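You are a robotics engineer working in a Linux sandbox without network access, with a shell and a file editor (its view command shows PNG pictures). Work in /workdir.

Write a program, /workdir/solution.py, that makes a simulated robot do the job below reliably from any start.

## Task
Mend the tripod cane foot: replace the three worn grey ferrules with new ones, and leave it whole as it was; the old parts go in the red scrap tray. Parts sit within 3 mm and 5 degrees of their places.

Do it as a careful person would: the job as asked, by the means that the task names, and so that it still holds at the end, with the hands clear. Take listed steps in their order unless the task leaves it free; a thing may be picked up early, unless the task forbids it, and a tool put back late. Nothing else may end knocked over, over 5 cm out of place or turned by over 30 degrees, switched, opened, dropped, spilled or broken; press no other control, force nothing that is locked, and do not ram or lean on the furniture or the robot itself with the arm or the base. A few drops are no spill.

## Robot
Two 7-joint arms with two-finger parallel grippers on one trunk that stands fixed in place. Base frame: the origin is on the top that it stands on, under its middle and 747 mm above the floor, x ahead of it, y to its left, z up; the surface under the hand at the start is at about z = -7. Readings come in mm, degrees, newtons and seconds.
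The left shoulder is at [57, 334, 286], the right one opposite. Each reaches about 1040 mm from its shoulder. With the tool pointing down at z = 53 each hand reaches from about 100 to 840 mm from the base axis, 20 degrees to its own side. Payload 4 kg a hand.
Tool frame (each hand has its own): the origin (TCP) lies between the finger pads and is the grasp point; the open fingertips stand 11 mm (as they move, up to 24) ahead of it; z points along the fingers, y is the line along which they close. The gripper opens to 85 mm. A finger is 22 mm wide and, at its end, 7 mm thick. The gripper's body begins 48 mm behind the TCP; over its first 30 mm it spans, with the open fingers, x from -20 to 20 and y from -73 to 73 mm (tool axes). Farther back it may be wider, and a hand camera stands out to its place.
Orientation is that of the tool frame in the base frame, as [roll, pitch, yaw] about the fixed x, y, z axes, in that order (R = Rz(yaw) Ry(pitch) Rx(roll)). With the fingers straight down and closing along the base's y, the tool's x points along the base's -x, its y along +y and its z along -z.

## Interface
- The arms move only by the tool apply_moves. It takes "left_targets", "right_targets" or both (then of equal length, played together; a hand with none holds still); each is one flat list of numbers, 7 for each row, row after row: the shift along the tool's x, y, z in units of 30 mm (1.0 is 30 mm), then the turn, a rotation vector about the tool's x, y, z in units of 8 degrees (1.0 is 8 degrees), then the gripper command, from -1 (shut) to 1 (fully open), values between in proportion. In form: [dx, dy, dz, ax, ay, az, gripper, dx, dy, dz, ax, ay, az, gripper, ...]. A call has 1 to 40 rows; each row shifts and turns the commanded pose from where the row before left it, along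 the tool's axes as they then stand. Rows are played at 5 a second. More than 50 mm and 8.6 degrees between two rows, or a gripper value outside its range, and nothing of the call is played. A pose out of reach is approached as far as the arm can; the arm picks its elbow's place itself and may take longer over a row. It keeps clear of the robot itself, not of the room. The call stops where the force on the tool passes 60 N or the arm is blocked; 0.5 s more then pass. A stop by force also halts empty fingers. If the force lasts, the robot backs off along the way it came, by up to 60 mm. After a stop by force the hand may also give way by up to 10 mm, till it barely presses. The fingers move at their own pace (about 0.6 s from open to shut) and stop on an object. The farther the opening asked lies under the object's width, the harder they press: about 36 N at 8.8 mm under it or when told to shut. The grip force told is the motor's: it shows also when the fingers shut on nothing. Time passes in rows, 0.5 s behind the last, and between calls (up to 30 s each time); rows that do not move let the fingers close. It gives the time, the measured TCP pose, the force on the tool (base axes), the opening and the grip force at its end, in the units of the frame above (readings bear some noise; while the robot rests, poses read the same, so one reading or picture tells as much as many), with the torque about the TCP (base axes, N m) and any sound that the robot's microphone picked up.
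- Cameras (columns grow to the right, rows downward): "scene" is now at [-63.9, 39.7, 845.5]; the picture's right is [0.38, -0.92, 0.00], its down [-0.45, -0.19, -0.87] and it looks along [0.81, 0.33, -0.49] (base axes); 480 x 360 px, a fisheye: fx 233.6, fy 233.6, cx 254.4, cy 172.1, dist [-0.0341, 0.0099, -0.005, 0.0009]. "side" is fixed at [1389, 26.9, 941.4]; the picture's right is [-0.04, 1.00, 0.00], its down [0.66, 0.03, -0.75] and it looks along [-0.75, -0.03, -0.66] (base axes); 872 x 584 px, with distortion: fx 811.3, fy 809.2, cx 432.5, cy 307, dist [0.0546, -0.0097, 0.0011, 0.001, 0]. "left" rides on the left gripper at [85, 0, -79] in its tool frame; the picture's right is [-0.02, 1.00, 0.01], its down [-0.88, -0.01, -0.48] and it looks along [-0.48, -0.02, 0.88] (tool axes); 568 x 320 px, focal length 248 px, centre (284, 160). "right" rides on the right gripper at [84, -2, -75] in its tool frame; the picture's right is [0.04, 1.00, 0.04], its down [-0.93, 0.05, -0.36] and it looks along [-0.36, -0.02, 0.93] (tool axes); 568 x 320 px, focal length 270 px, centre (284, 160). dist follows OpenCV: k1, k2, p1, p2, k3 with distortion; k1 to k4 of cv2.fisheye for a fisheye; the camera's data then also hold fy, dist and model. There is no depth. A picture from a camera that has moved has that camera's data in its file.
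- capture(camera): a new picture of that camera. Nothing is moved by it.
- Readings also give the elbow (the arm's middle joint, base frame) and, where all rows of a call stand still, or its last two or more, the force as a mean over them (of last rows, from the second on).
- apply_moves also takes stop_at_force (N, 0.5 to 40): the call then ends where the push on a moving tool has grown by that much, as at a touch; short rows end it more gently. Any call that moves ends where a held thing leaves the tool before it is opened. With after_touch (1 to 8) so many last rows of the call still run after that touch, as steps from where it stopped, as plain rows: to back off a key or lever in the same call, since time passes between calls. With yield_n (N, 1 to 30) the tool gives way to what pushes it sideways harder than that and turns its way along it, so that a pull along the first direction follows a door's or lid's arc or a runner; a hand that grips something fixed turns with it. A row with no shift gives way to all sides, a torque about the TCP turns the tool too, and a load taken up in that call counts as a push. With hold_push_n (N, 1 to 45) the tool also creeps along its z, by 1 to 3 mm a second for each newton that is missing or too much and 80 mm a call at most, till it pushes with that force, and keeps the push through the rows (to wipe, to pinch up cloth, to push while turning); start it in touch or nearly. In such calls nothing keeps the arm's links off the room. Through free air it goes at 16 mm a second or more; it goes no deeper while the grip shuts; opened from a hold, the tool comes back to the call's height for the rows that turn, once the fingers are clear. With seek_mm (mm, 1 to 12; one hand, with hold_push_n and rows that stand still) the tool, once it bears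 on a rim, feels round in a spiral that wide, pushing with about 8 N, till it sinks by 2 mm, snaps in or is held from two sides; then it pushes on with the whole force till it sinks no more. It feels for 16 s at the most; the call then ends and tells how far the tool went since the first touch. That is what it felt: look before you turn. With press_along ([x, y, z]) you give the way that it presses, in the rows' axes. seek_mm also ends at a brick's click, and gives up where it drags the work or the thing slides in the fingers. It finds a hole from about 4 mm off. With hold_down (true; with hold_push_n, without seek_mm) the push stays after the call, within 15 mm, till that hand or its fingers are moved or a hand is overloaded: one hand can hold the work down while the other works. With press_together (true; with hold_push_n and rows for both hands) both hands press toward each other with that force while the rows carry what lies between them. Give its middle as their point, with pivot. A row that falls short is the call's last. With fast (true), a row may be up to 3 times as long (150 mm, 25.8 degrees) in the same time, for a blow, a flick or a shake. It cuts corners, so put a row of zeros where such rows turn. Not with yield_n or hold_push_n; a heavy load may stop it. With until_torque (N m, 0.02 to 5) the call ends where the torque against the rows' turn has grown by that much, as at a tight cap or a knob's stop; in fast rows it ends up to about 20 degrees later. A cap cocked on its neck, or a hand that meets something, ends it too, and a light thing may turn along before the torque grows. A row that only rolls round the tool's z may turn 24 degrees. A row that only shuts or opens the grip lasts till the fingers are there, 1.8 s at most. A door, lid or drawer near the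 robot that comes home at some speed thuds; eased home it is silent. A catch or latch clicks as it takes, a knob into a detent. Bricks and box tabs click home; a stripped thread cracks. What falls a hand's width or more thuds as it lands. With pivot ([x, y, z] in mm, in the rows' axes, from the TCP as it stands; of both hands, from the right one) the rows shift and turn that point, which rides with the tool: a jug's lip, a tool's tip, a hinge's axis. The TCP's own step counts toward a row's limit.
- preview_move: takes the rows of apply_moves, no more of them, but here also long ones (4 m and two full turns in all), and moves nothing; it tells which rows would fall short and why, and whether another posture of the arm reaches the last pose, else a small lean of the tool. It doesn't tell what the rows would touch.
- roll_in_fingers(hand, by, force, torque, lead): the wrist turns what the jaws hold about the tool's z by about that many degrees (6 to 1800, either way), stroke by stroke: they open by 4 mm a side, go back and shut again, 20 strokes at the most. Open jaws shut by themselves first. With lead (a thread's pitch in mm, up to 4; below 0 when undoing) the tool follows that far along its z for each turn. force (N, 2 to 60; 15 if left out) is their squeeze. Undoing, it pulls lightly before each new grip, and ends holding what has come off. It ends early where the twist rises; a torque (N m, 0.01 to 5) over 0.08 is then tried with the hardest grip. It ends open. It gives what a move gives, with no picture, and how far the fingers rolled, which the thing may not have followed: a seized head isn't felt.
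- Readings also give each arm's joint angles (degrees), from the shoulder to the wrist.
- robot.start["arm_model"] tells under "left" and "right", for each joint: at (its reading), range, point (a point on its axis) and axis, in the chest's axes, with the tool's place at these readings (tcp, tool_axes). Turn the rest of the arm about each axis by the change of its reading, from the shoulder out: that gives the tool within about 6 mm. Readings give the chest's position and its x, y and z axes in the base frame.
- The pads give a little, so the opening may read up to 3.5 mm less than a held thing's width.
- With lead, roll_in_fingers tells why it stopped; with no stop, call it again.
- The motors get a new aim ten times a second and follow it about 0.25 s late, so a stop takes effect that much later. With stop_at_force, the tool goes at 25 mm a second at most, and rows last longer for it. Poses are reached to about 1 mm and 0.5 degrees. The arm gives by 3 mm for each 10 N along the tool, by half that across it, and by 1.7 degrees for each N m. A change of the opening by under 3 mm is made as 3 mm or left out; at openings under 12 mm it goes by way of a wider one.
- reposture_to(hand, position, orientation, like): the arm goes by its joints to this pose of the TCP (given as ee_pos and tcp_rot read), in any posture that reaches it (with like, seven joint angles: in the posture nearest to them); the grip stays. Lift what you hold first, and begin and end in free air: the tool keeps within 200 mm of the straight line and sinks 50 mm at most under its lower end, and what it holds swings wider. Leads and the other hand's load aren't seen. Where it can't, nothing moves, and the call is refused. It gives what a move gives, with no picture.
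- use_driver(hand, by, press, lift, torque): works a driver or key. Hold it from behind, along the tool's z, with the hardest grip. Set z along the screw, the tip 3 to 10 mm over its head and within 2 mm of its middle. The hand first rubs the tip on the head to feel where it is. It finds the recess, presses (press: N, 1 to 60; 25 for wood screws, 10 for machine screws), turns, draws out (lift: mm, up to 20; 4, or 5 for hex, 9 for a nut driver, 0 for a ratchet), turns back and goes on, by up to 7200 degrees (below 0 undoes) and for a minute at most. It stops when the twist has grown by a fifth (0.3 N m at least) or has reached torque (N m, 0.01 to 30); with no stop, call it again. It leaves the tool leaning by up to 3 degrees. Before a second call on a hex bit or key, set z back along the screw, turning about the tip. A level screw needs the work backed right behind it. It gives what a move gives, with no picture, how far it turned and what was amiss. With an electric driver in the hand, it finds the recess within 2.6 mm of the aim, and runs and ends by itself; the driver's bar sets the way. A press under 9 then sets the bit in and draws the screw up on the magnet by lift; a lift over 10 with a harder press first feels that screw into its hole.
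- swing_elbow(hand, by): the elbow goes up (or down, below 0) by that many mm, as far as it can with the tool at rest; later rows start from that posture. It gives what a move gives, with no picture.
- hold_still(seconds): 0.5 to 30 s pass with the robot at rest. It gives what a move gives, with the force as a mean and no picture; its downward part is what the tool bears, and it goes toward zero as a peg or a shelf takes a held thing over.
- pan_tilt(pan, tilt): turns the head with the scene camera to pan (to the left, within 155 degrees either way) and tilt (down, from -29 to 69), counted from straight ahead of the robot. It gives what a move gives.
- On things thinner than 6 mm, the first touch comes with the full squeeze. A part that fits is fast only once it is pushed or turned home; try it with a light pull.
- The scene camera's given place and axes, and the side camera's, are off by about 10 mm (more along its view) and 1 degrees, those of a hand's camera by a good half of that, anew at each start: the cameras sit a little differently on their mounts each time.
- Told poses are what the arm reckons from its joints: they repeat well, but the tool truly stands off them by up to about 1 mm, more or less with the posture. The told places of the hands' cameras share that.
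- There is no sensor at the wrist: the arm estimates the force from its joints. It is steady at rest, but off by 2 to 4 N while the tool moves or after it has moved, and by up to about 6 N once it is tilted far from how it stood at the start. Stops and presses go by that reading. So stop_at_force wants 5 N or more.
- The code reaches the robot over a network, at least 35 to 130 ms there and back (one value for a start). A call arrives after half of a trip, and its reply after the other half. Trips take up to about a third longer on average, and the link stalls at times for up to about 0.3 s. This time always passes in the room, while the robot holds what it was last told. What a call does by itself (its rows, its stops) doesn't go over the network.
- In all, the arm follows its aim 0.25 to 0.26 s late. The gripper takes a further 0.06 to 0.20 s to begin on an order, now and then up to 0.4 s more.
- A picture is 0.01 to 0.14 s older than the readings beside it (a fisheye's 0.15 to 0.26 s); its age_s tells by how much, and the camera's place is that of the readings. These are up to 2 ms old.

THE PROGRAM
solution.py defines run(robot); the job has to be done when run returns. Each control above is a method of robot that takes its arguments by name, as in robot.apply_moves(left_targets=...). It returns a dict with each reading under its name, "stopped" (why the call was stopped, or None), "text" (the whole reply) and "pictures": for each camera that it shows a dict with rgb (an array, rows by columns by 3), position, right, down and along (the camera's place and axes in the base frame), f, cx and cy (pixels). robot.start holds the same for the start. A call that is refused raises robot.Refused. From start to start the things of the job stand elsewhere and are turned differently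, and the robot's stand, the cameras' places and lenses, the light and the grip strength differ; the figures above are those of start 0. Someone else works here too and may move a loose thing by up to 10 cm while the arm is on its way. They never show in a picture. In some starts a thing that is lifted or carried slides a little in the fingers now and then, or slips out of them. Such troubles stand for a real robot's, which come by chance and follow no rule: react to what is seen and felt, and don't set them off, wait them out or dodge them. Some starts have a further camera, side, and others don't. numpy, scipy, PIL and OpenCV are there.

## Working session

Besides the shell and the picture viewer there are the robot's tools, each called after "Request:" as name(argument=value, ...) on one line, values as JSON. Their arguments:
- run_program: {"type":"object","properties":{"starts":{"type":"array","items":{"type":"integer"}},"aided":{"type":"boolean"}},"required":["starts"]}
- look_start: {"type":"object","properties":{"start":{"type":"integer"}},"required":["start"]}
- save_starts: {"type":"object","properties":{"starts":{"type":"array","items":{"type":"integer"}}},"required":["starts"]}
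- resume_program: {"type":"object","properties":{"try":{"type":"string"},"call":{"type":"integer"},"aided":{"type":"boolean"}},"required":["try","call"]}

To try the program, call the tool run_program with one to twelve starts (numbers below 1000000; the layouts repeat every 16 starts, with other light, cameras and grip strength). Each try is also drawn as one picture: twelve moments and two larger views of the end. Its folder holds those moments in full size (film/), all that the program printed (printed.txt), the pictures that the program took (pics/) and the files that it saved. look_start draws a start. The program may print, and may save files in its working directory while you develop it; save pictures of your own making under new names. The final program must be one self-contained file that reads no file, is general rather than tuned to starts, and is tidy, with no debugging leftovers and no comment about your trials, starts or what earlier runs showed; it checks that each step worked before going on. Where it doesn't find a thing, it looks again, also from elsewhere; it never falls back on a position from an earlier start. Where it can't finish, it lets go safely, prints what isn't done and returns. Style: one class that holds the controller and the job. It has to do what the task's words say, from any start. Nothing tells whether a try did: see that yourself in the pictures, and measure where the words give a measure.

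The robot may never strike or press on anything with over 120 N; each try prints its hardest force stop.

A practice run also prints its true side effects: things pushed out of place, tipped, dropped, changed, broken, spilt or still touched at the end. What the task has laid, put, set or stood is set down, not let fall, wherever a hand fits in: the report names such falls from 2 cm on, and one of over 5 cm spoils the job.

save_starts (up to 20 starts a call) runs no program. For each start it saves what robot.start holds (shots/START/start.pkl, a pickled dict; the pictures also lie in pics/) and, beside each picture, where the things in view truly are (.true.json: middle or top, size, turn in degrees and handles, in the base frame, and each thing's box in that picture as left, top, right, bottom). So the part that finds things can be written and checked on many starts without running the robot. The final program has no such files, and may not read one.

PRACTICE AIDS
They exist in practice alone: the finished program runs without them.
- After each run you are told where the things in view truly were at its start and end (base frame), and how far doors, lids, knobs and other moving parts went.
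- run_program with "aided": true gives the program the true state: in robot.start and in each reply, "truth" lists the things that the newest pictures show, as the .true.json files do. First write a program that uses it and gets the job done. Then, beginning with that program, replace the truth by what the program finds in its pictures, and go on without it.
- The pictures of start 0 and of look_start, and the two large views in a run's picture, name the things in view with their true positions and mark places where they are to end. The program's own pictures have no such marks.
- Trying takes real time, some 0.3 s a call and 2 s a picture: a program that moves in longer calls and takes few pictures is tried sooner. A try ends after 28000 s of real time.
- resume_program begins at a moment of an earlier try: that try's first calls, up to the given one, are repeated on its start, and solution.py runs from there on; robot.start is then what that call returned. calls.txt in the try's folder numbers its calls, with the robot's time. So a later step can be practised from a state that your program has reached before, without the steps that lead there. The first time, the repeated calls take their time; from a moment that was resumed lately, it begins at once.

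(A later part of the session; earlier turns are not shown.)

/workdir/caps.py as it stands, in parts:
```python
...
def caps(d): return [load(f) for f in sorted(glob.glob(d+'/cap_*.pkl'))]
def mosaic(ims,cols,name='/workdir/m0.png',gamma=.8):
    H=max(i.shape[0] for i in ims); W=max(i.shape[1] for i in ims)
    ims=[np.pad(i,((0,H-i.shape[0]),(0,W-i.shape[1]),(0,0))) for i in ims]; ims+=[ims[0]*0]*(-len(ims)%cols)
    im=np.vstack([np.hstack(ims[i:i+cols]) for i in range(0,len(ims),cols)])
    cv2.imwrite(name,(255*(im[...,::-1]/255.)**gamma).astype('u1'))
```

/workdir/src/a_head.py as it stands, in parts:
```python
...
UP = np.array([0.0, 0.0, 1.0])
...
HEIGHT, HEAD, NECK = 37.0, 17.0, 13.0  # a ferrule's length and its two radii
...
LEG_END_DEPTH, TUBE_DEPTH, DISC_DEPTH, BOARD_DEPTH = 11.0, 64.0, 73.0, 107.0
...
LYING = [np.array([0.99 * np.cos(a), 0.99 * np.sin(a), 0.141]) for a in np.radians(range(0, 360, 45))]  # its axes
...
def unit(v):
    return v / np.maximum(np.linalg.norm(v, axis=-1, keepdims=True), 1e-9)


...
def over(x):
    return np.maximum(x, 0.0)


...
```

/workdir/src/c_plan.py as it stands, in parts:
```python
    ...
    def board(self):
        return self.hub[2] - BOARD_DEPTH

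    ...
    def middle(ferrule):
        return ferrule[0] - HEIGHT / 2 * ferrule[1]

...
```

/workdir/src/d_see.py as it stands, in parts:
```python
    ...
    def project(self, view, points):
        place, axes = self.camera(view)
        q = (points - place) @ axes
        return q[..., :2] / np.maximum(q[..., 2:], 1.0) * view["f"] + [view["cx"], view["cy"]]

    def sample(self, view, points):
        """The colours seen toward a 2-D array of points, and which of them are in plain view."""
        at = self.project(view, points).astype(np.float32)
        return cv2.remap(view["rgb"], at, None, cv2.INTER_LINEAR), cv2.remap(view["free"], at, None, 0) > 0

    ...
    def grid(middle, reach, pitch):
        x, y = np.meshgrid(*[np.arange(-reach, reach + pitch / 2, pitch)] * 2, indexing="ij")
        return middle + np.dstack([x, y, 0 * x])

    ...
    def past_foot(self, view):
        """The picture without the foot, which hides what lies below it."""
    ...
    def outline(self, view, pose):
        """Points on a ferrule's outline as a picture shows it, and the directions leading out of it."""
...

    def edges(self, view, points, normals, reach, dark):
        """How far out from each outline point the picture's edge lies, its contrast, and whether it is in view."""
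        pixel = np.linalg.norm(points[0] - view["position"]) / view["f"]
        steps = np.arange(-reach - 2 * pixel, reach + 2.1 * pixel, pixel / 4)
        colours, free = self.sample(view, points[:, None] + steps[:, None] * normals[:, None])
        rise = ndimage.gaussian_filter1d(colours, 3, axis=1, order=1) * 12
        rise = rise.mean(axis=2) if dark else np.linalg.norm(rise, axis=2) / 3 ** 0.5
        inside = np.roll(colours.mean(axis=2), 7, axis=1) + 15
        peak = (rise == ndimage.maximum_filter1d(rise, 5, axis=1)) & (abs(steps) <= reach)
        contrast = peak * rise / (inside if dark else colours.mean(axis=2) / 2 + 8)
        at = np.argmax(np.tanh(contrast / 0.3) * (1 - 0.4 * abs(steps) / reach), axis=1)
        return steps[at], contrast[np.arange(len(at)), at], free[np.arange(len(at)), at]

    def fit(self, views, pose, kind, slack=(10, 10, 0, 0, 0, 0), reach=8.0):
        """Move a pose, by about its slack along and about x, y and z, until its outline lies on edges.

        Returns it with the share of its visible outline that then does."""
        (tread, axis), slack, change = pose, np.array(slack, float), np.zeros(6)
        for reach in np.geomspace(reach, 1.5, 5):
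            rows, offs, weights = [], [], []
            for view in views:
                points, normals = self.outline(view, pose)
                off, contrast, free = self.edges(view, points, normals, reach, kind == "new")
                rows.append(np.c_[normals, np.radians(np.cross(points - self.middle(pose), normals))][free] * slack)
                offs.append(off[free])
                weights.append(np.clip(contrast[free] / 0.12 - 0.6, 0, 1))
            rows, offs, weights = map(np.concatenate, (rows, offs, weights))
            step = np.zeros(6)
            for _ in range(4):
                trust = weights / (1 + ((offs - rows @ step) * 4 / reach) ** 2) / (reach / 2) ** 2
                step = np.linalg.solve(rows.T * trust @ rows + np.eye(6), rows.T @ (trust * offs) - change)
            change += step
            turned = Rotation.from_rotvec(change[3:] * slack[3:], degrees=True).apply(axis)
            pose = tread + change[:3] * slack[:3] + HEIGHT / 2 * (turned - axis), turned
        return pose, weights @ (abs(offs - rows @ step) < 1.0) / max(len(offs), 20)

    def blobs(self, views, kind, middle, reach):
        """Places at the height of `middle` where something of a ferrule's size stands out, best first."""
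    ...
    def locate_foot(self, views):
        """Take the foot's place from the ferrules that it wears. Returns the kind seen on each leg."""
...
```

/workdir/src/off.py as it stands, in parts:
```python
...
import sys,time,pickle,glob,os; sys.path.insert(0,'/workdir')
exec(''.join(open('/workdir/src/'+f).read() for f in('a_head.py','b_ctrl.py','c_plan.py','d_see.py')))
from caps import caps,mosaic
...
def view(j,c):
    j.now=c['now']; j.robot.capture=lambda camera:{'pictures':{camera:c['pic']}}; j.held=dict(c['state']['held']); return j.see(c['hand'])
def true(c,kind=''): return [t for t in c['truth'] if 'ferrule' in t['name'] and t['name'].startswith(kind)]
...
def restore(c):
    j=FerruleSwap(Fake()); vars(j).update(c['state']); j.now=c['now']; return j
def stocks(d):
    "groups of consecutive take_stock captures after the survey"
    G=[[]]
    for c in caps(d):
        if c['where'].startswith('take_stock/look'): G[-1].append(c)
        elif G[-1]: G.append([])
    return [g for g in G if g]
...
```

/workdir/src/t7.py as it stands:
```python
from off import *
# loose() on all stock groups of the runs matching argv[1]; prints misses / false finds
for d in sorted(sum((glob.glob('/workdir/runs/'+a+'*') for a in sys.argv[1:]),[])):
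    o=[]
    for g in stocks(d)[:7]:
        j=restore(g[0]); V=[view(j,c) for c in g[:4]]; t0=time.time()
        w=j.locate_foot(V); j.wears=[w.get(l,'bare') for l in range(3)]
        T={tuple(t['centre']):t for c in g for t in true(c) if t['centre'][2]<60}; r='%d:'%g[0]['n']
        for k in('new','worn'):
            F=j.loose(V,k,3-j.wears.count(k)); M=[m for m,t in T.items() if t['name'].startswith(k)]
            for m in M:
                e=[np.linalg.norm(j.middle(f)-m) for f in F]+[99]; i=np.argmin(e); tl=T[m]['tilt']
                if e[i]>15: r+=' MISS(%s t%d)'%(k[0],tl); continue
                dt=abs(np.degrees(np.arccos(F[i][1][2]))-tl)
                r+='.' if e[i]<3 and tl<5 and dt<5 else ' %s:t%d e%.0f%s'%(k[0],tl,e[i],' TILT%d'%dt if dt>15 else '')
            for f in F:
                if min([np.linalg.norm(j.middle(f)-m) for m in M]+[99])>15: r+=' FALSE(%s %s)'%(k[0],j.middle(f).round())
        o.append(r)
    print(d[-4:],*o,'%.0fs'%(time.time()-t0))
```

Request:
run_program(starts=[3201,3203,3204,3205,3206,3208,3210,3212], aided=true)

```text
start 3201: the program crashed; ended at 653 s after 405 calls; force stops 0; side effects: qc old2 was dropped, not set down; qc old0 was dropped, not set down; picture: runs/020_start3201/film.png
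truly, at the start (base frame, mm): new black ferrule middle [590.0, -79.0, 25.0], turned -125.0 degrees; new black ferrule middle [564.0, 72.0, 25.0], turned -4.0 degrees; new black ferrule middle [412.0, 219.0, 25.0], turned -22.0 degrees; worn grey ferrule middle [519.0, -94.0, 95.0], turned 102.0 degrees; worn grey ferrule middle [486.0, 67.0, 95.0], turned 102.0 degrees; worn grey ferrule middle [364.0, -42.0, 95.0], turned 102.0 degrees; scrap top [476.0, -228.0, 11.0], turned -73.0 degrees; red scrap tray middle [476.0, -228.0, 22.0], turned -73.0 degrees; suction unit middle [565.0, -373.0, 55.0], turned 12.0 degrees; tripod cane foot middle [433.0, -28.0, 56.0], turned 102.0 degrees; cane repair board middle [457.0, -23.0, 17.0], turned 102.0 degrees; muscle stimulator middle [310.0, -426.0, 55.0], turned 12.0 degrees; blue shorts middle [358.0, 405.0, 29.0], its own corners (two of the hem, then the upper outer ends) [[410.0, 407.0, -2.0], [379.0, 523.0, -2.0], [271.0, 514.0, 2.0], [276.0, 362.0, 0.0]], the middle of its top edge [324.0, 479.0, -2.0], 19% lying open; green lead middle [456.0, -486.0, 9.0]; electrotherapy board middle [456.0, -488.0, 2.0], turned 12.0 degrees; green plug middle [680.0, -440.0, 14.0], turned -79.0 degrees
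truly, at the end (base frame, mm): new black ferrule middle [420.0, 174.0, 25.0], turned -42.0 degrees; new black ferrule middle [519.0, -95.0, 95.0], turned -4.0 degrees; new black ferrule middle [365.0, -39.0, 95.0], turned -19.0 degrees; worn grey ferrule middle [423.0, -205.0, 26.0], turned 104.0 degrees; worn grey ferrule middle [435.0, -254.0, 29.0], turned -155.0 degrees; worn grey ferrule middle [494.0, -210.0, 26.0], turned -54.0 degrees; scrap top [478.0, -227.0, 11.0], turned -73.0 degrees; tripod cane foot middle [435.0, -27.0, 56.0], turned 100.0 degrees; cane repair board middle [459.0, -22.0, 17.0], turned 102.0 degrees; blue shorts middle [358.0, 405.0, 29.0], its own corners (two of the hem, then the upper outer ends) [[410.0, 407.0, -2.0], [379.0, 523.0, -2.0], [271.0, 514.0, 2.0], [276.0, 362.0, 0.0]], the middle of its top edge [324.0, 479.0, -2.0], 19% lying open; red scrap tray middle [478.0, -227.0, 22.0], turned -73.0 degrees
78 Setback: TEST DROP of a worn
181 Setback: TEST DROP of a worn
216 Setback: TEST DROP of a new
258 Setback: TEST DROP of a new
Traceback (most recent call last):
  File "solution.py", line 1191, in run
    job.run()
    ~~~~~~~^^
  File "solution.py", line 1128, in run
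    self.work()
    ~~~~~~~~~^^
  File "solution.py", line 1117, in work
    self.slide_on(self.fetch_spare(self.leg), self.leg)
                  ~~~~~~~~~~~~~~~~^^^^^^^^^^
  File "solution.py", line 1018, in fetch_spare
    _, spare, plan, places = min(choices, key=lambda choice: choice[0])
                             ~~~^^^^^^^^^^^^^^^^^^^^^^^^^^^^^^^^^^^^^^^
ValueError: min() iterable argument is empty

start 3203: the program ran to its end; ended at 2164 s after 1021 calls; force stops 0; side effects: qc new1 on the floor; qc old1 was dropped, not set down; picture: runs/020_start3203/film.png
truly, at the start (base frame, mm): new black ferrule middle [678.0, 20.0, 27.0], turned -23.0 degrees; new black ferrule middle [686.0, 139.0, 27.0], turned 102.0 degrees; new black ferrule middle [444.0, 110.0, 27.0], turned 158.0 degrees; worn grey ferrule middle [617.0, -55.0, 97.0], turned 100.0 degrees; worn grey ferrule middle [588.0, 107.0, 97.0], turned 100.0 degrees; worn grey ferrule middle [463.0, 1.0, 97.0], turned 100.0 degrees; scrap top [590.0, -166.0, 13.0], turned -83.0 degrees; blue shorts middle [468.0, 448.0, 32.0], its own corners (two of the hem, then the upper outer ends) [[520.0, 449.0, 0.0], [492.0, 565.0, 0.0], [383.0, 559.0, 4.0], [385.0, 407.0, 2.0]], the middle of its top edge [436.0, 522.0, 0.0], 19% lying open; tripod cane foot middle [533.0, 13.0, 58.0], turned 100.0 degrees; muscle stimulator middle [401.0, -382.0, 57.0], turned 10.0 degrees; red scrap tray middle [590.0, -166.0, 24.0], turned -83.0 degrees; cane repair board middle [556.0, 18.0, 19.0], turned 100.0 degrees
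truly, at the end (base frame, mm): new black ferrule middle [464.0, 0.0, 97.0], turned -50.0 degrees; new black ferrule middle [734.0, 123.0, -725.0], turned 129.0 degrees; new black ferrule middle [620.0, -52.0, 97.0], turned 52.0 degrees; worn grey ferrule middle [636.0, -145.0, 31.0], turned 71.0 degrees; worn grey ferrule middle [529.0, -76.0, 25.0], turned 4.0 degrees; worn grey ferrule middle [588.0, -152.0, 31.0], turned 162.0 degrees; scrap top [590.0, -166.0, 13.0], turned -83.0 degrees; muscle stimulator middle [401.0, -382.0, 57.0], turned 10.0 degrees; blue shorts middle [468.0, 448.0, 32.0], its own corners (two of the hem, then the upper outer ends) [[520.0, 449.0, 0.0], [492.0, 565.0, 0.0], [383.0, 559.0, 4.0], [385.0, 407.0, 2.0]], the middle of its top edge [436.0, 522.0, 0.0], 19% lying open; green lead middle [529.0, -445.0, 12.0]; electrotherapy board middle [545.0, -447.0, 4.0], turned 10.0 degrees; suction unit middle [657.0, -335.0, 57.0], turned 10.0 degrees; yellow lead middle [538.0, -499.0, 13.0]; black lead middle [571.0, -522.0, 14.0]; red lead middle [560.0, -528.0, 12.0]; green plug middle [319.0, -487.0, 16.0], turned 100.0 degrees
171 Setback: TEST DROP of a new
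205 Setback: TEST DROP of a new
251 Setback: a new ferrule is not where it was
355 Setback: TEST DROP of a worn
420 Setback: no new ferrule was found
489 Setback: no new ferrule was found
558 Setback: no new ferrule was found
625 Setback: no new ferrule was found
686 Setback: no hand can get at a loose worn ferrule
751 Setback: no new ferrule was found
821 Setback: no hand can get at a loose worn ferrule
890 Setback: no new ferrule was found
954 Setback: no new ferrule was found
1019 Setback: no new ferrule was found
1021 Not done: 1 of the legs lack a new ferrule that is pressed home; 1 of the worn ferrules are not in the scrap tray
1021 end ['new', 'new', 'bare'] cpu 412

start 3204: the program ran to its end; ended at 1222 s after 668 calls; force stops 0; side effects: qc old1 was dropped, not set down; picture: runs/020_start3204/film.png
truly, at the start (base frame, mm): new black ferrule middle [582.0, 155.0, 19.0], turned 71.0 degrees; new black ferrule middle [501.0, 149.0, 19.0], turned 170.0 degrees; new black ferrule middle [385.0, 163.0, 19.0], turned 114.0 degrees; worn grey ferrule middle [533.0, -90.0, 89.0], turned 102.0 degrees; worn grey ferrule middle [499.0, 70.0, 89.0], turned 102.0 degrees; worn grey ferrule middle [377.0, -39.0, 89.0], turned 102.0 degrees; scrap top [487.0, -188.0, 4.0], turned -86.0 degrees; red scrap tray middle [487.0, -188.0, 15.0], turned -86.0 degrees; tripod cane foot middle [446.0, -25.0, 49.0], turned 102.0 degrees; cane repair board middle [470.0, -20.0, 10.0], turned 102.0 degrees; suction unit middle [580.0, -370.0, 49.0], turned 12.0 degrees; muscle stimulator middle [326.0, -424.0, 49.0], turned 12.0 degrees; blue shorts middle [370.0, 408.0, 23.0], its own corners (two of the hem, then the upper outer ends) [[422.0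, 411.0, -8.0], [390.0, 526.0, -8.0], [282.0, 516.0, -5.0], [288.0, 365.0, -7.0]], the middle of its top edge [336.0, 481.0, -8.0], 19% lying open; green lead middle [472.0, -486.0, 3.0]; electrotherapy board middle [471.0, -485.0, -5.0], turned 12.0 degrees; yellow lead middle [481.0, -498.0, 4.0]
truly, at the end (base frame, mm): new black ferrule middle [533.0, -91.0, 89.0], turned 26.0 degrees; new black ferrule middle [526.0, 167.0, 16.0], turned 113.0 degrees; new black ferrule middle [377.0, -41.0, 89.0], turned 114.0 degrees; worn grey ferrule middle [530.0, -197.0, 23.0], turned 49.0 degrees; worn grey ferrule middle [379.0, -98.0, 19.0], turned 108.0 degrees; worn grey ferrule middle [484.0, -173.0, 23.0], turned 177.0 degrees; scrap top [486.0, -188.0, 4.0], turned -86.0 degrees; suction unit middle [580.0, -370.0, 49.0], turned 12.0 degrees; blue shorts middle [370.0, 408.0, 23.0], its own corners (two of the hem, then the upper outer ends) [[422.0, 411.0, -8.0], [390.0, 526.0, -8.0], [282.0, 516.0, -5.0], [288.0, 365.0, -7.0]], the middle of its top edge [336.0, 481.0, -8.0], 19% lying open; muscle stimulator middle [326.0, -424.0, 49.0], turned 12.0 degrees; green lead middle [472.0, -486.0, 3.0]; yellow lead middle [481.0, -498.0, 4.0]; electrotherapy board middle [471.0, -485.0, -5.0], turned 12.0 degrees; black lead middle [477.0, -537.0, 3.0]; red scrap tray middle [486.0, -188.0, 15.0], turned -86.0 degrees; red lead middle [480.0, -568.0, 3.0]
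95 Setback: TEST DROP of a new
128 Setback: TEST DROP of a new
239 Setback: TEST DROP of a worn
344 Setback: TEST DROP of a worn
371 Setback: a worn ferrule is not where it was
399 Setback: a worn ferrule is not where it was
426 Setback: a worn ferrule is not where it was
452 Setback: a worn ferrule is not where it was
491 Setback: no hand can get at a loose worn ferrule
517 Setback: a worn ferrule is not where it was
586 Setback: no hand can get at a loose worn ferrule
614 Setback: a worn ferrule is not where it was
641 Setback: a worn ferrule is not where it was
666 Setback: a worn ferrule is not where it was
668 Not done: 1 of the legs lack a new ferrule that is pressed home; 1 of the worn ferrules are not in the scrap tray
668 end ['new', 'new', 'bare'] cpu 88

start 3205: the program ran to its end; ended at 1236 s after 601 calls; force stops 0; side effects: qc old2 was dropped, not set down; picture: runs/020_start3205/film.png
truly, at the start (base frame, mm): new black ferrule middle [598.0, 95.0, 19.0], turned 74.0 degrees; new black ferrule middle [539.0, 182.0, 19.0], turned 41.0 degrees; new black ferrule middle [355.0, 6.0, 19.0], turned 116.0 degrees; worn grey ferrule middle [621.0, -61.0, 89.0], turned 121.0 degrees; worn grey ferrule middle [537.0, 80.0, 89.0], turned 121.0 degrees; worn grey ferrule middle [457.0, -63.0, 89.0], turned 121.0 degrees; scrap top [629.0, -181.0, 5.0], turned 134.0 degrees; tripod cane foot middle [518.0, -27.0, 50.0], turned 121.0 degrees; red scrap tray middle [629.0, -181.0, 16.0], turned 134.0 degrees; muscle stimulator middle [531.0, -443.0, 49.0], turned 31.0 degrees; cane repair board middle [539.0, -15.0, 11.0], turned 121.0 degrees; blue shorts middle [306.0, 359.0, 24.0], its own corners (two of the hem, then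 the upper outer ends) [[355.0, 377.0, -8.0], [288.0, 477.0, -8.0], [188.0, 433.0, -4.0], [242.0, 291.0, -6.0]], the middle of its top edge [251.0, 417.0, -8.0], 19% lying open
truly, at the end (base frame, mm): new black ferrule middle [598.0, 95.0, 19.0], turned 74.0 degrees; new black ferrule middle [539.0, 182.0, 19.0], turned 41.0 degrees; new black ferrule middle [355.0, 6.0, 19.0], turned 116.0 degrees; worn grey ferrule middle [620.0, -61.0, 89.0], turned 120.0 degrees; worn grey ferrule middle [538.0, 81.0, 89.0], turned 120.0 degrees; worn grey ferrule middle [390.0, -119.0, 7.0], turned -46.0 degrees; scrap top [629.0, -181.0, 5.0], turned 134.0 degrees; muscle stimulator middle [531.0, -443.0, 49.0], turned 31.0 degrees; blue shorts middle [306.0, 359.0, 24.0], its own corners (two of the hem, then the upper outer ends) [[355.0, 377.0, -8.0], [288.0, 477.0, -8.0], [188.0, 433.0, -4.0], [242.0, 291.0, -6.0]], the middle of its top edge [251.0, 417.0, -8.0], 19% lying open; green plug middle [510.0, -534.0, 8.0], turned -85.0 degrees; yellow plug middle [506.0, -598.0, 8.0], turned 115.0 degrees; electrotherapy board middle [689.0, -454.0, -4.0], turned 31.0 degrees; red scrap tray middle [629.0, -181.0, 16.0], turned 134.0 degrees; yellow lead middle [695.0, -482.0, 4.0]; black plug middle [522.0, -622.0, 8.0], turned -58.0 degrees; suction unit middle [755.0, -311.0, 49.0], turned 31.0 degrees
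69 Setback: TEST DROP of a worn
100 Setback: no hand can get at a loose worn ferrule
138 Setback: no hand can get at a loose worn ferrule
177 Setback: no hand can get at a loose worn ferrule
225 Setback: no hand can get at a loose worn ferrule
263 Setback: no hand can get at a loose worn ferrule
302 Setback: no hand can get at a loose worn ferrule
350 Setback: no hand can get at a loose worn ferrule
388 Setback: no hand can get at a loose worn ferrule
455 Setback: no hand can get at a loose worn ferrule
494 Setback: no hand can get at a loose worn ferrule
532 Setback: no hand can get at a loose worn ferrule
570 Setback: no hand can get at a loose worn ferrule
599 Setback: no hand can get at a loose worn ferrule
601 Not done: 3 of the legs lack a new ferrule that is pressed home; 3 of the worn ferrules are not in the scrap tray
601 end ['bare', 'worn', 'worn'] cpu 190

start 3206: the program ran to its end; ended at 860 s after 443 calls; force stops 0; side effects: qc old2 was dropped, not set down; picture: runs/020_start3206/film.png
truly, at the start (base frame, mm): new black ferrule middle [620.0, 105.0, 27.0], turned -30.0 degrees; new black ferrule middle [502.0, 128.0, 27.0], turned -21.0 degrees; new black ferrule middle [401.0, 133.0, 27.0], turned -130.0 degrees; worn grey ferrule middle [619.0, -120.0, 97.0], turned 95.0 degrees; worn grey ferrule middle [604.0, 44.0, 97.0], turned 95.0 degrees; worn grey ferrule middle [470.0, -50.0, 97.0], turned 95.0 degrees; scrap top [578.0, -231.0, 12.0], turned 102.0 degrees; tripod cane foot middle [540.0, -44.0, 57.0], turned 95.0 degrees; red scrap tray middle [578.0, -231.0, 23.0], turned 102.0 degrees; muscle stimulator middle [372.0, -425.0, 57.0], turned 5.0 degrees; cane repair board middle [565.0, -42.0,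 18.0], turned 95.0 degrees; blue shorts middle [517.0, 395.0, 31.0], its own corners (two of the hem, then the upper outer ends) [[568.0, 391.0, 0.0], [551.0, 509.0, 0.0], [442.0, 513.0, 3.0], [430.0, 362.0, 1.0]], the middle of its top edge [492.0, 472.0, 0.0], 19% lying open; suction unit middle [631.0, -403.0, 57.0], turned 5.0 degrees
truly, at the end (base frame, mm): new black ferrule middle [621.0, 105.0, 27.0], turned -30.0 degrees; new black ferrule middle [502.0, 128.0, 27.0], turned -21.0 degrees; new black ferrule middle [401.0, 133.0, 27.0], turned -130.0 degrees; worn grey ferrule middle [619.0, -120.0, 97.0], turned 95.0 degrees; worn grey ferrule middle [604.0, 43.0, 97.0], turned 95.0 degrees; worn grey ferrule middle [482.0, -292.0, 27.0], turned -16.0 degrees; scrap top [578.0, -231.0, 12.0], turned 102.0 degrees; muscle stimulator middle [372.0, -425.0, 57.0], turned 5.0 degrees; blue shorts middle [517.0, 395.0, 31.0], its own corners (two of the hem, then the upper outer ends) [[568.0, 391.0, 0.0], [551.0, 509.0, 0.0], [442.0, 513.0, 3.0], [430.0, 362.0, 1.0]], the middle of its top edge [492.0, 472.0, 0.0], 19% lying open; suction unit middle [631.0, -403.0, 57.0], turned 5.0 degrees; green lead middle [513.0, -511.0, 11.0]; electrotherapy board middle [510.0, -504.0, 3.0], turned 5.0 degrees; red scrap tray middle [578.0, -231.0, 23.0], turned 102.0 degrees; yellow lead middle [506.0, -539.0, 11.0]; black lead middle [515.0, -574.0, 11.0]; green plug middle [291.0, -504.0, 15.0], turned 71.0 degrees
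70 Setback: TEST DROP of a worn
98 Setback: no hand can get at a loose worn ferrule
127 Setback: no hand can get at a loose worn ferrule
155 Setback: no hand can get at a loose worn ferrule
183 Setback: no hand can get at a loose worn ferrule
212 Setback: no hand can get at a loose worn ferrule
242 Setback: no hand can get at a loose worn ferrule
271 Setback: no hand can get at a loose worn ferrule
299 Setback: no hand can get at a loose worn ferrule
327 Setback: no hand can get at a loose worn ferrule
355 Setback: no hand can get at a loose worn ferrule
384 Setback: no hand can get at a loose worn ferrule
413 Setback: no hand can get at a loose worn ferrule
441 Setback: no hand can get at a loose worn ferrule
443 Not done: 3 of the legs lack a new ferrule that is pressed home; 3 of the worn ferrules are not in the scrap tray
443 end ['bare', 'worn', 'worn'] cpu 93

start 3208: the program ran to its end; ended at 1423 s after 683 calls; force stops 0; side effects: qc new0 on the floor; qc old2 was dropped, not set down; picture: runs/020_start3208/film.png
truly, at the start (base frame, mm): new black ferrule middle [683.0, 157.0, 10.0], turned -179.0 degrees; new black ferrule middle [636.0, 93.0, 20.0], turned -128.0 degrees; new black ferrule middle [466.0, 167.0, 20.0], turned 86.0 degrees; worn grey ferrule middle [557.0, -66.0, 90.0], turned 88.0 degrees; worn grey ferrule middle [562.0, 98.0, 90.0], turned 88.0 degrees; worn grey ferrule middle [418.0, 21.0, 90.0], turned 88.0 degrees; scrap top [499.0, -187.0, 5.0], turned -90.0 degrees; blue shorts middle [517.0, 457.0, 24.0], its own corners (two of the hem, then the upper outer ends) [[567.0, 447.0, -7.0], [564.0, 567.0, -7.0], [456.0, 583.0, -4.0], [426.0, 434.0, -6.0]], the middle of its top edge [501.0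, 537.0, -7.0], 19% lying open; red scrap tray middle [499.0, -187.0, 16.0], turned -90.0 degrees; tripod cane foot middle [489.0, 18.0, 50.0], turned 88.0 degrees; suction unit middle [537.0, -348.0, 50.0], turned -2.0 degrees; muscle stimulator middle [277.0, -340.0, 50.0], turned -2.0 degrees; cane repair board middle [513.0, 18.0, 11.0], turned 88.0 degrees
truly, at the end (base frame, mm): new black ferrule middle [923.0, 167.0, -733.0], turned 69.0 degrees; new black ferrule middle [636.0, 93.0, 20.0], turned -128.0 degrees; new black ferrule middle [389.0, 74.0, 17.0], turned 124.0 degrees; worn grey ferrule middle [559.0, -65.0, 90.0], turned 89.0 degrees; worn grey ferrule middle [562.0, 99.0, 90.0], turned 89.0 degrees; worn grey ferrule middle [443.0, -37.0, 17.0], turned 47.0 degrees; scrap top [499.0, -187.0, 5.0], turned -90.0 degrees; suction unit middle [537.0, -348.0, 50.0], turned -2.0 degrees; blue shorts middle [517.0, 457.0, 24.0], its own corners (two of the hem, then the upper outer ends) [[567.0, 447.0, -7.0], [564.0, 567.0, -7.0], [456.0, 583.0, -4.0], [426.0, 434.0, -6.0]], the middle of its top edge [501.0, 537.0, -7.0], 19% lying open; green lead middle [407.0, -430.0, 4.0]; electrotherapy board middle [405.0, -434.0, -4.0], turned -2.0 degrees; yellow lead middle [396.0, -460.0, 6.0]; muscle stimulator middle [277.0, -340.0, 50.0], turned -2.0 degrees; black lead middle [413.0, -499.0, 8.0]; yellow plug middle [582.0, -472.0, 8.0], turned -117.0 degrees; red lead middle [402.0, -525.0, 4.0]
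69 Setback: TEST DROP of a worn
107 Setback: no hand can get at a loose worn ferrule
147 Setback: no hand can get at a loose worn ferrule
187 Setback: no hand can get at a loose worn ferrule
273 Setback: TEST DROP of a new
305 Setback: no hand can get at a loose worn ferrule
344 Setback: no hand can get at a loose worn ferrule
383 Setback: no hand can get at a loose worn ferrule
423 Setback: no hand can get at a loose worn ferrule
462 Setback: no hand can get at a loose worn ferrule
502 Setback: no hand can get at a loose worn ferrule
531 Setback: no hand can get at a loose worn ferrule
609 Setback: TEST DROP of a new
681 Setback: no hand can get at a loose worn ferrule
683 Not done: 3 of the legs lack a new ferrule that is pressed home; 3 of the worn ferrules are not in the scrap tray
683 end ['bare', 'worn', 'worn'] cpu 253

start 3210: the program ran to its end; ended at 745 s after 451 calls; force stops 0; side effects: qc old2 was dropped, not set down; picture: runs/020_start3210/film.png
truly, at the start (base frame, mm): new black ferrule middle [625.0, -74.0, 25.0], turned 144.0 degrees; new black ferrule middle [626.0, 199.0, 25.0], turned 99.0 degrees; new black ferrule middle [395.0, 193.0, 25.0], turned -91.0 degrees; worn grey ferrule middle [578.0, -101.0, 95.0], turned 95.0 degrees; worn grey ferrule middle [565.0, 63.0, 95.0], turned 95.0 degrees; worn grey ferrule middle [430.0, -31.0, 95.0], turned 95.0 degrees; scrap top [531.0, -218.0, 10.0], turned -72.0 degrees; blue shorts middle [479.0, 414.0, 29.0], its own corners (two of the hem, then the upper outer ends) [[531.0, 410.0, -3.0], [515.0, 528.0, -3.0], [406.0, 532.0, 1.0], [392.0, 381.0, -1.0]], the middle of its top edge [455.0, 491.0, -3.0], 19% lying open; tripod cane foot middle [501.0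, -25.0, 55.0], turned 95.0 degrees; red scrap tray middle [531.0, -218.0, 21.0], turned -72.0 degrees; cane repair board middle [525.0, -23.0, 16.0], turned 95.0 degrees; muscle stimulator middle [330.0, -405.0, 55.0], turned 5.0 degrees; suction unit middle [590.0, -384.0, 55.0], turned 5.0 degrees
truly, at the end (base frame, mm): new black ferrule middle [565.0, 63.0, 95.0], turned 174.0 degrees; new black ferrule middle [430.0, -29.0, 95.0], turned 66.0 degrees; new black ferrule middle [577.0, -100.0, 95.0], turned -121.0 degrees; worn grey ferrule middle [524.0, -203.0, 29.0], turned 171.0 degrees; worn grey ferrule middle [481.0, -220.0, 29.0], turned -161.0 degrees; worn grey ferrule middle [565.0, -244.0, 26.0], turned -42.0 degrees; scrap top [531.0, -218.0, 10.0], turned -72.0 degrees; blue shorts middle [479.0, 414.0, 29.0], its own corners (two of the hem, then the upper outer ends) [[531.0, 410.0, -3.0], [515.0, 528.0, -3.0], [406.0, 532.0, 1.0], [392.0, 381.0, -1.0]], the middle of its top edge [455.0, 491.0, -3.0], 19% lying open; suction unit middle [590.0, -384.0, 55.0], turned 5.0 degrees; muscle stimulator middle [330.0, -405.0, 55.0], turned 5.0 degrees; green lead middle [475.0, -499.0, 9.0]; electrotherapy board middle [467.0, -484.0, 1.0], turned 5.0 degrees; yellow lead middle [459.0, -525.0, 9.0]; red scrap tray middle [531.0, -218.0, 21.0], turned -72.0 degrees; black lead middle [472.0, -544.0, 9.0]; red lead middle [475.0, -575.0, 9.0]
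72 Setback: TEST DROP of a worn
112 Setback: TEST DROP of a new
210 Setback: TEST DROP of a worn
249 Setback: TEST DROP of a new
451 Done: new ferrules fitted, worn ones in the tray.
451 end ['new', 'new', 'new'] cpu 20

start 3212: the program ran to its end; ended at 1210 s after 678 calls; force stops 0; side effects: qc new0 on the floor; qc old0 was dropped, not set down; picture: runs/020_start3212/film.png
truly, at the start (base frame, mm): new black ferrule middle [643.0, 186.0, 20.0], turned -161.0 degrees; new black ferrule middle [564.0, 225.0, 20.0], turned 43.0 degrees; new black ferrule middle [381.0, 287.0, 20.0], turned -136.0 degrees; worn grey ferrule middle [599.0, 12.0, 90.0], turned 98.0 degrees; worn grey ferrule middle [578.0, 174.0, 90.0], turned 98.0 degrees; worn grey ferrule middle [448.0, 74.0, 90.0], turned 98.0 degrees; scrap top [612.0, -93.0, 5.0], turned 97.0 degrees; tripod cane foot middle [518.0, 84.0, 50.0], turned 98.0 degrees; red scrap tray middle [612.0, -93.0, 16.0], turned 97.0 degrees; muscle stimulator middle [368.0, -305.0, 50.0], turned 8.0 degrees; blue shorts middle [474.0, 521.0, 24.0], its own corners (two of the hem, then the upper outer ends) [[526.0, 520.0, -7.0], [503.0, 637.0, -7.0], [394.0, 635.0, -4.0], [389.0, 484.0, -6.0]], the middle of its top edge [446.0, 597.0, -7.0], 19% lying open; suction unit middle [625.0, -270.0, 50.0], turned 8.0 degrees; cane repair board middle [542.0, 87.0, 11.0], turned 98.0 degrees; electrotherapy board middle [508.0, -377.0, -4.0], turned 8.0 degrees; green lead middle [488.0, -392.0, 5.0]; yellow lead middle [522.0, -412.0, 4.0]
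truly, at the end (base frame, mm): new black ferrule middle [1196.0, -38.0, -730.0], turned -21.0 degrees; new black ferrule middle [449.0, 74.0, 90.0], turned 11.0 degrees; new black ferrule middle [601.0, 13.0, 90.0], turned 169.0 degrees; worn grey ferrule middle [586.0, -101.0, 21.0], turned -119.0 degrees; worn grey ferrule middle [662.0, -100.0, 24.0], turned 159.0 degrees; worn grey ferrule middle [608.0, -78.0, 24.0], turned 133.0 degrees; scrap top [612.0, -92.0, 5.0], turned 97.0 degrees; muscle stimulator middle [368.0, -305.0, 50.0], turned 8.0 degrees; green lead middle [488.0, -392.0, 5.0]; yellow lead middle [522.0, -412.0, 4.0]; electrotherapy board middle [508.0, -377.0, -4.0], turned 8.0 degrees; black lead middle [505.0, -443.0, 4.0]; red lead middle [521.0, -468.0, 4.0]; suction unit middle [625.0, -270.0, 50.0], turned 8.0 degrees; blue shorts middle [474.0, 521.0, 24.0], its own corners (two of the hem, then the upper outer ends) [[526.0, 520.0, -7.0], [503.0, 637.0, -7.0], [394.0, 635.0, -4.0], [389.0, 484.0, -6.0]], the middle of its top edge [446.0, 597.0, -7.0], 19% lying open; blue lead middle [525.0, -498.0, 4.0]
87 Setback: TEST DROP of a new
196 Setback: TEST DROP of a worn
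230 Setback: TEST DROP of a new
276 Setback: no hand can get at a loose new ferrule
376 Setback: the left hand fell short of its goal
408 Setback: no hand can get at a loose new ferrule
427 Setback: no hand can get at a loose new ferrule
448 Setback: a new ferrule is not where it was
471 Setback: a new ferrule is not where it was
507 Setback: no hand can get at a loose new ferrule
572 Setback: no new ferrule was found
591 Setback: no hand can get at a loose new ferrule
612 Setback: a new ferrule is not where it was
675 Setback: no new ferrule was found
678 Not done: 1 of the legs lack a new ferrule that is pressed home
678 end ['new', 'new', 'bare'] cpu 121
```

```bash
cd /workdir/src; sed -i 's/np.arccos(F\[i\]\[1\]\[2\])/np.arccos(np.clip(F[i][1][2],-1,1))/' t7.py; sed -i 's/    for g in stocks(d)\[:7\]:/    seen=set()\n    for g in stocks(d):\n        key=tuple(sorted({tuple(np.round(np.array(t["centre"])\/4)) for c in g for t in true(c) if t["centre"][2]>-50}))\n        if key in seen: continue\n        seen.add(key)/; s/if t\[.centre.\]\[2\]<60}/if -50<t["centre"][2]<60}/' t7.py; python3 t7.py 020; grep -h -B3 -A2 "left the tool" ../runs/01[45678]*/log.txt | grep -v "grip" | grep "left the tool" | cut -c1-200; python3 -c "
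from off import *
c=caps('/workdir/runs/020_start3205')[-1]; print(true(c,'worn'))"
```

```text
3201 83:... w:t82 e1 186:.. w:t80 e2 w:t82 e2 227:.. w:t80 e1 w:t82 e2 264: n:t82 e1. w:t80 e1 w:t82 e2 3s
3203 1001: FALSE(n [358. 468.  31.]). MISS(w t82) MISS(w t0) 178:. n:t80 e2.. 211: n:t80 e2 FALSE(n [450. 366.  30.]).. 260: n:t0 e4 FALSE(n [ 957. -195.   29.]).. 2s
3204 101:. n:t82 e1.. 135:. n:t82 e1.. 244:. n:t82 e0.. 350: n:t82 e1. MISS(w t180). FALSE(w [454. 399.  21.]) 2s
3205 77:... MISS(w t82) 3s
3206 75:... MISS(w t180) 3s
3208 75: n:t0 e6.. MISS(w t82) 280: n:t0 e4. n:t82 e4 MISS(w t82) 615:. n:t82 e4 MISS(w t82) 4s
3210 77:... w:t82 e1 119:.. w:t82 e1 219:... w:t82 e2 255:... w:t82 e1 434:.. w:t82 e1 2s
3212 94:.. n:t82 e3. 201:. n:t82 e2 w:t82 e1. 240: n:t82 e3 FALSE(n [928. 149.  20.]) w:t82 e2. 281:. FALSE(n [803. 405.  19.]) w:t82 e1. 394: FALSE(n [889. 366.  17.]) w:t82 e1.. 2s
181 t287 slide_on/travel/move l p 559.0 115.6 237.6 r -180 -20 -55 F 3 -0 0 w 29.2 0 q -25 56 -89 90 60 69 -11 de -8 stopped in row 9 (left hand): the held thing left the tool ['heard: thud']
#### SETBACK stopped in row 9 (left hand): the held thing left the tool; the commanded pose is now the measured one
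199 t318 work/slide_on/travel/move l p 552.0 15.8 179.3 r 180 -19 -70 F 1 2 1 w 30.4 0 q -11 66 -88 85 66 71 -4 de -35 stopped in row 8 (left hand): the held thing left the tool ['heard: thud']
#### Setback: stopped in row 8 (left hand): the held thing left the tool; the commanded pose is now the measured one
[{'name': 'worn grey ferrule', 'centre': [620.0, -61.0, 89.0], 'size': [34.0, 34.0, 37.0], 'yaw': 120.0, 'tilt': 0, 'foot_top_z': [71.0, 108.0]}, {'name': 'worn grey ferrule', 'centre': [538.0, 81.0, 89.0], 'size': [34.0, 34.0, 37.0], 'yaw': 120.0, 'tilt': 0, 'foot_top_z': [71.0, 108.0]}, {'name': 'worn grey ferrule', 'centre': [390.0, -119.0, 7.0], 'size': [34.0, 34.0, 37.0], 'yaw': -46.0, 'tilt': 82, 'foot_top_z': [-16.0, 29.0]}]
```

```bash
cd /workdir/src; cat > t6.py <<'EOF'
from off import *
ims=[]
for d,n,P in (('3203',1001,(529,-76,25)),('3204',350,(379,-98,19)),('3205',77,(390,-119,7)),('3206',75,(482,-292,27)),('3208',75,(443,-37,17))):
    g=[g for g in stocks('/workdir/runs/020_start'+d) if g[0]['n']==n][0]; j=restore(g[0]); V=[j.past_foot(view(j,c)) for c in g[:4]]
    for v in V[:4]:
        px=j.project(v,np.array(P,float)); s=2.6
        ims.append(cv2.warpAffine(v['rgb']*(.75+.25*v['free'][...,None]),np.array([[s,0,115-s*px[0]],[0,s,85-s*px[1]]]),(230,170)).astype('u1'))
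mosaic(ims,4)
EOF
python3 t6.py
```

```text
(no output)
```

View /workdir/m0.png

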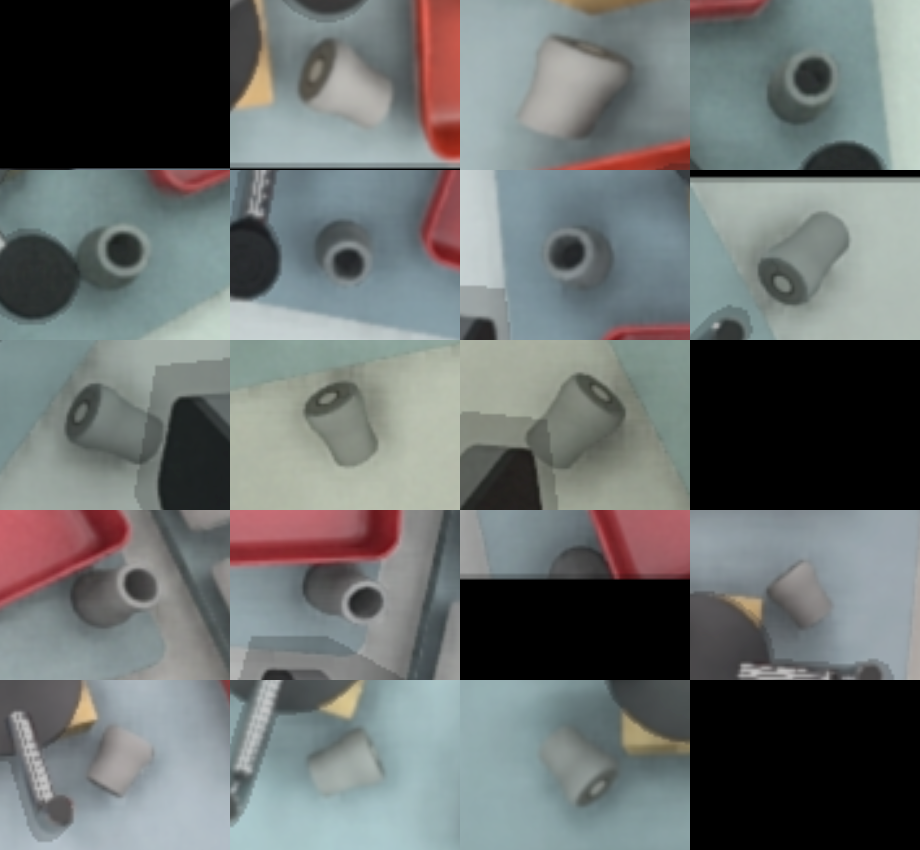

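```bash
cd /workdir/src; python3 - <<'EOF'
s=open('d_see.py').read()
old=s[s.index("        colours, free = self.sample(view, points[:, None] + steps[:, None] * normals[:, None])"):s.index("        at = np.argmax(np.tanh(contrast / 0.3)")]
new='''        lines = points[:, None] + steps[:, None] * normals[:, None]
        aside = 1.2 * pixel * unit(np.cross(normals, points - view["position"]))[:, None]
        (before, _), (colours, free), (after, _) = (self.sample(view, lines + s * aside) for s in (-1, 0, 1))
        rise = ndimage.gaussian_filter1d(before + colours + after, 3, axis=1, order=1) * 4
        rise = rise.mean(axis=2) if dark else np.linalg.norm(rise, axis=2) / 3 ** 0.5
        askew = ndimage.gaussian_filter1d(abs((after - before).mean(axis=2)), 3, axis=1)
        inside = np.roll(colours.mean(axis=2), 7, axis=1) + 15
        peak = (rise == ndimage.maximum_filter1d(rise, 5, axis=1)) & (abs(steps) <= reach)
        contrast = peak * over(rise - ASKEW * askew) / (inside if dark else colours.mean(axis=2) / 2 + 8)
'''
s=s.replace(old,new)
open('d_see.py','w').write(s)
EOF
cat > t8.py <<'EOF'
import off
from off import *
def groups(pat):
    for d in sorted(glob.glob('/workdir/runs/'+pat+'*')):
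        seen=set()
        for g in stocks(d):
            T={tuple(t['centre']):t for c in g for t in true(c) if -50<t['centre'][2]<60}
            key=tuple(sorted(tuple(np.round(np.array(m)/10)) for m,t in T.items() if t['tilt']>5))
            if key in seen or not key: continue
            seen.add(key); yield d,g,T
if __name__=='__main__':
  off.ASKEW=float(sys.argv[1])
  for d,g,T in groups('020'):
    j=restore(g[0]); V=[view(j,c) for c in g[:4]]; w=j.locate_foot(V); j.wears=[w.get(l,'bare') for l in range(3)]; V=[j.past_foot(v) for v in V]; o=[]
    for k in('new','worn'):
        B=j.blobs(V,k,j.hub+(HEAD-BOARD_DEPTH)*UP,480); fl=[]
        def ev(b):
            F=[j.fit(V,(b+18.5*a,a),k,(10,10,6,0,0,25),10) for a in [UP,-UP,*LYING]]; P,sh=max(F,key=lambda f:f[1])
            return P,sh,sum(j.sample(v,j.outline(v,P)[0][None])[1].sum() for v in V)/48
        for m,t in T.items():
            if t['name'].startswith(k) and t['tilt']>5:
                dist=np.linalg.norm((B-m)[:,:2],axis=1); i=np.argmin(dist); P,sh,n=ev(B[i] if dist[i]<20 else np.array(m))
                o.append('%s t%d #%d d%.0f %.2f/%.1f e%.0f|'%(k[0],t['tilt'],i,dist[i],sh,n,np.linalg.norm(j.middle(P)-m)))
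        for b in B[:8]:
            if min(np.linalg.norm((b-m)[:2]) for m in T)>40:
                P,sh,n=ev(b); fl.append((round(sh*min(n,2.5)/2.5,2),round(n,1)))
        o.append('F%s%s'%(k[0],'%.2f/%.1f'%max(fl) if fl else ''))
    print(d[-4:],g[0]['n'],*o,flush=True)
EOF
(python3 t8.py 0 > /tmp/a0 &  python3 t8.py 2 > /tmp/a2; wait); cat /tmp/a0; echo; cat /tmp/a2
```

```text
3201 83 Fn0.34/2.3 w t82 #0 d2 0.77/3.1 e1| Fw0.31/2.5
3201 186 Fn0.34/2.5 w t80 #8 d5 0.73/3.0 e1| w t82 #0 d4 0.77/3.0 e3| Fw0.29/4.0
3201 264 n t82 #0 d2 0.92/3.7 e2| Fn0.39/2.4 w t80 #10 d6 0.75/3.0 e1| w t82 #0 d2 0.79/3.0 e2| Fw0.30/2.4
3203 1001 Fn0.28/2.0 w t82 #7 d30 0.79/2.0 e2| Fw0.27/2.0
3203 178 n t80 #0 d4 0.90/3.8 e2| Fn0.29/2.1 Fw0.39/2.5
3204 101 n t82 #1 d1 0.93/3.7 e1| Fn0.29/1.6 Fw0.35/3.4
3204 350 n t82 #0 d2 0.91/4.0 e1| Fn0.35/2.0 w t180 #75 d27 0.57/3.8 e22| Fw0.34/2.8
3205 77 Fn0.27/2.0 w t82 #65 d40 0.86/3.5 e1| Fw0.44/2.5
3206 75 Fn0.36/2.1 w t180 #32 d19 0.36/2.2 e17| Fw0.32/3.3
3208 75 Fn0.18/1.9 w t82 #5 d36 0.44/4.0 e4| Fw0.41/2.5
3208 280 n t82 #0 d2 0.73/3.7 e3| Fn0.21/2.0 w t82 #7 d33 0.48/4.0 e3| Fw0.40/2.5
3210 77 Fn0.35/3.0 w t82 #0 d2 0.80/2.9 e1| Fw0.39/2.5
3212 94 n t82 #0 d4 0.81/3.0 e3| Fn0.38/2.3 Fw0.33/2.5
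3212 201 n t82 #0 d5 0.85/3.0 e2| Fn0.30/2.2 w t82 #2 d9 0.75/3.0 e1| Fw0.37/3.0
3212 281 Fn0.33/2.3 w t82 #2 d7 0.76/3.0 e1| Fw0.42/3.0

3201 83 Fn0.32/2.3 w t82 #0 d2 0.70/3.1 e1| Fw0.27/2.1
3201 186 Fn0.29/2.5 w t80 #8 d5 0.67/3.0 e1| w t82 #0 d4 0.72/3.0 e3| Fw0.27/4.0
3201 264 n t82 #0 d3 0.91/3.7 e2| Fn0.33/2.4 w t80 #10 d6 0.66/3.0 e1| w t82 #0 d2 0.72/3.0 e2| Fw0.26/2.0
3203 1001 Fn0.28/2.0 w t82 #7 d30 0.62/2.0 e2| Fw0.21/2.0
3203 178 n t80 #0 d4 0.88/3.8 e2| Fn0.28/2.6 Fw0.39/2.5
3204 101 n t82 #1 d1 0.90/3.7 e1| Fn0.21/1.6 Fw0.30/2.6
3204 350 n t82 #0 d2 0.88/4.0 e1| Fn0.27/3.0 w t180 #75 d27 0.46/3.8 e22| Fw0.30/2.8
3205 77 Fn0.18/2.0 w t82 #65 d40 0.81/3.5 e1| Fw0.36/2.5
3206 75 Fn0.26/2.0 w t180 #32 d19 0.23/2.5 e10| Fw0.28/3.2
3208 75 Fn0.13/2.0 w t82 #5 d36 0.28/4.0 e3| Fw0.34/2.5
3208 280 n t82 #0 d2 0.70/3.8 e4| Fn0.15/1.9 w t82 #7 d33 0.30/4.0 e3| Fw0.31/2.5
3210 77 Fn0.36/3.0 w t82 #0 d2 0.71/2.9 e1| Fw0.30/2.5
3212 94 n t82 #0 d4 0.79/3.0 e3| Fn0.28/2.1 Fw0.28/2.4
3212 201 n t82 #0 d5 0.82/3.0 e2| Fn0.22/2.2 w t82 #2 d9 0.66/3.0 e1| Fw0.27/2.5
3212 281 Fn0.29/2.3 w t82 #2 d7 0.68/3.0 e1| Fw0.30/3.0
```

```bash
cd /workdir/src; python3 - <<'EOF'
s=open('d_see.py').read(); o=open('old/v18/d_see.py').read()
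a,b="    def edges(","    def fit("
s=s[:s.index(a)]+o[o.index(a):o.index(b)]+s[s.index(b):]
open('d_see.py','w').write(s)
EOF
cat > t9.py <<'EOF'
from off import *
ims=[]
for d,n,P in (('3205',77,(390,-119,7)),('3208',75,(443,-37,17)),('3204',350,(379,-98,19))):
    g=[g for g in stocks('/workdir/runs/020_start'+d) if g[0]['n']==n][0]; j=restore(g[0]); V=[j.past_foot(view(j,c)) for c in g[:4]]
    ground=j.grid(np.r_[P[:2],j.board()+17],110,2.); r=[]
    for v in V:
        colours,free=j.sample(v,ground); colours[~free]=np.median(colours[free],axis=0)
        change=np.log((colours+10)/(cv2.medianBlur(colours.astype(np.uint8),45)+10.0)); lighter=change.mean(2)
        odd=(2*abs(lighter)+12*change.std(axis=2))*(lighter>-.7)
        ims+=[colours.astype('u1'),np.dstack([255*np.tanh(odd)]*3).astype('u1')]; r.append((colours[55,55].round(),change[55,55].round(2)))
    print(d,r); B=j.blobs(V,'worn',j.hub+(HEAD-BOARD_DEPTH)*UP,480); print(len(B),B[:5,:2].round().tolist())
mosaic(ims,8)
EOF
python3 t9.py | sed 's/array//g; s/, dtype=float32//g'
```

```text
3205 [(([108., 118., 114.]), ([-0.28, -0.28, -0.27])), (([ 96., 105., 101.]), ([-0.18, -0.23, -0.26])), (([113., 118., 107.]), ([-0.29, -0.29, -0.28])), (([103., 108.,  99.]), ([-0.17, -0.2 , -0.21]))]
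78 [[349.0, 242.0], [599.0, 200.0], [661.0, 96.0], [625.0, 156.0], [685.0, 54.0]]
3208 [(([118., 115., 113.]), ([-0.02, -0.12, -0.18])), (([153., 148., 147.]), ([ 0.05, -0.04, -0.08])), (([141., 152., 148.]), ([ 0.01, -0.07, -0.11])), (([112., 121., 118.]), ([ 0.01, -0.07, -0.1 ]))]
88 [[491.0, -276.0], [487.0, 336.0], [539.0, -118.0], [481.0, -122.0], [499.0, -120.0]]
3204 [(([30., 33., 33.]), ([-0.96, -1.08, -1.06])), (([26., 31., 29.]), ([-1.14, -1.19, -1.24])), (([22., 25., 26.]), ([-1.21, -1.26, -1.3 ])), (([24., 26., 28.]), ([-1.11, -1.19, -1.22]))]
83 [[454.0, 401.0], [536.0, -205.0], [486.0, -179.0], [460.0, -145.0], [664.0, -137.0]]
```

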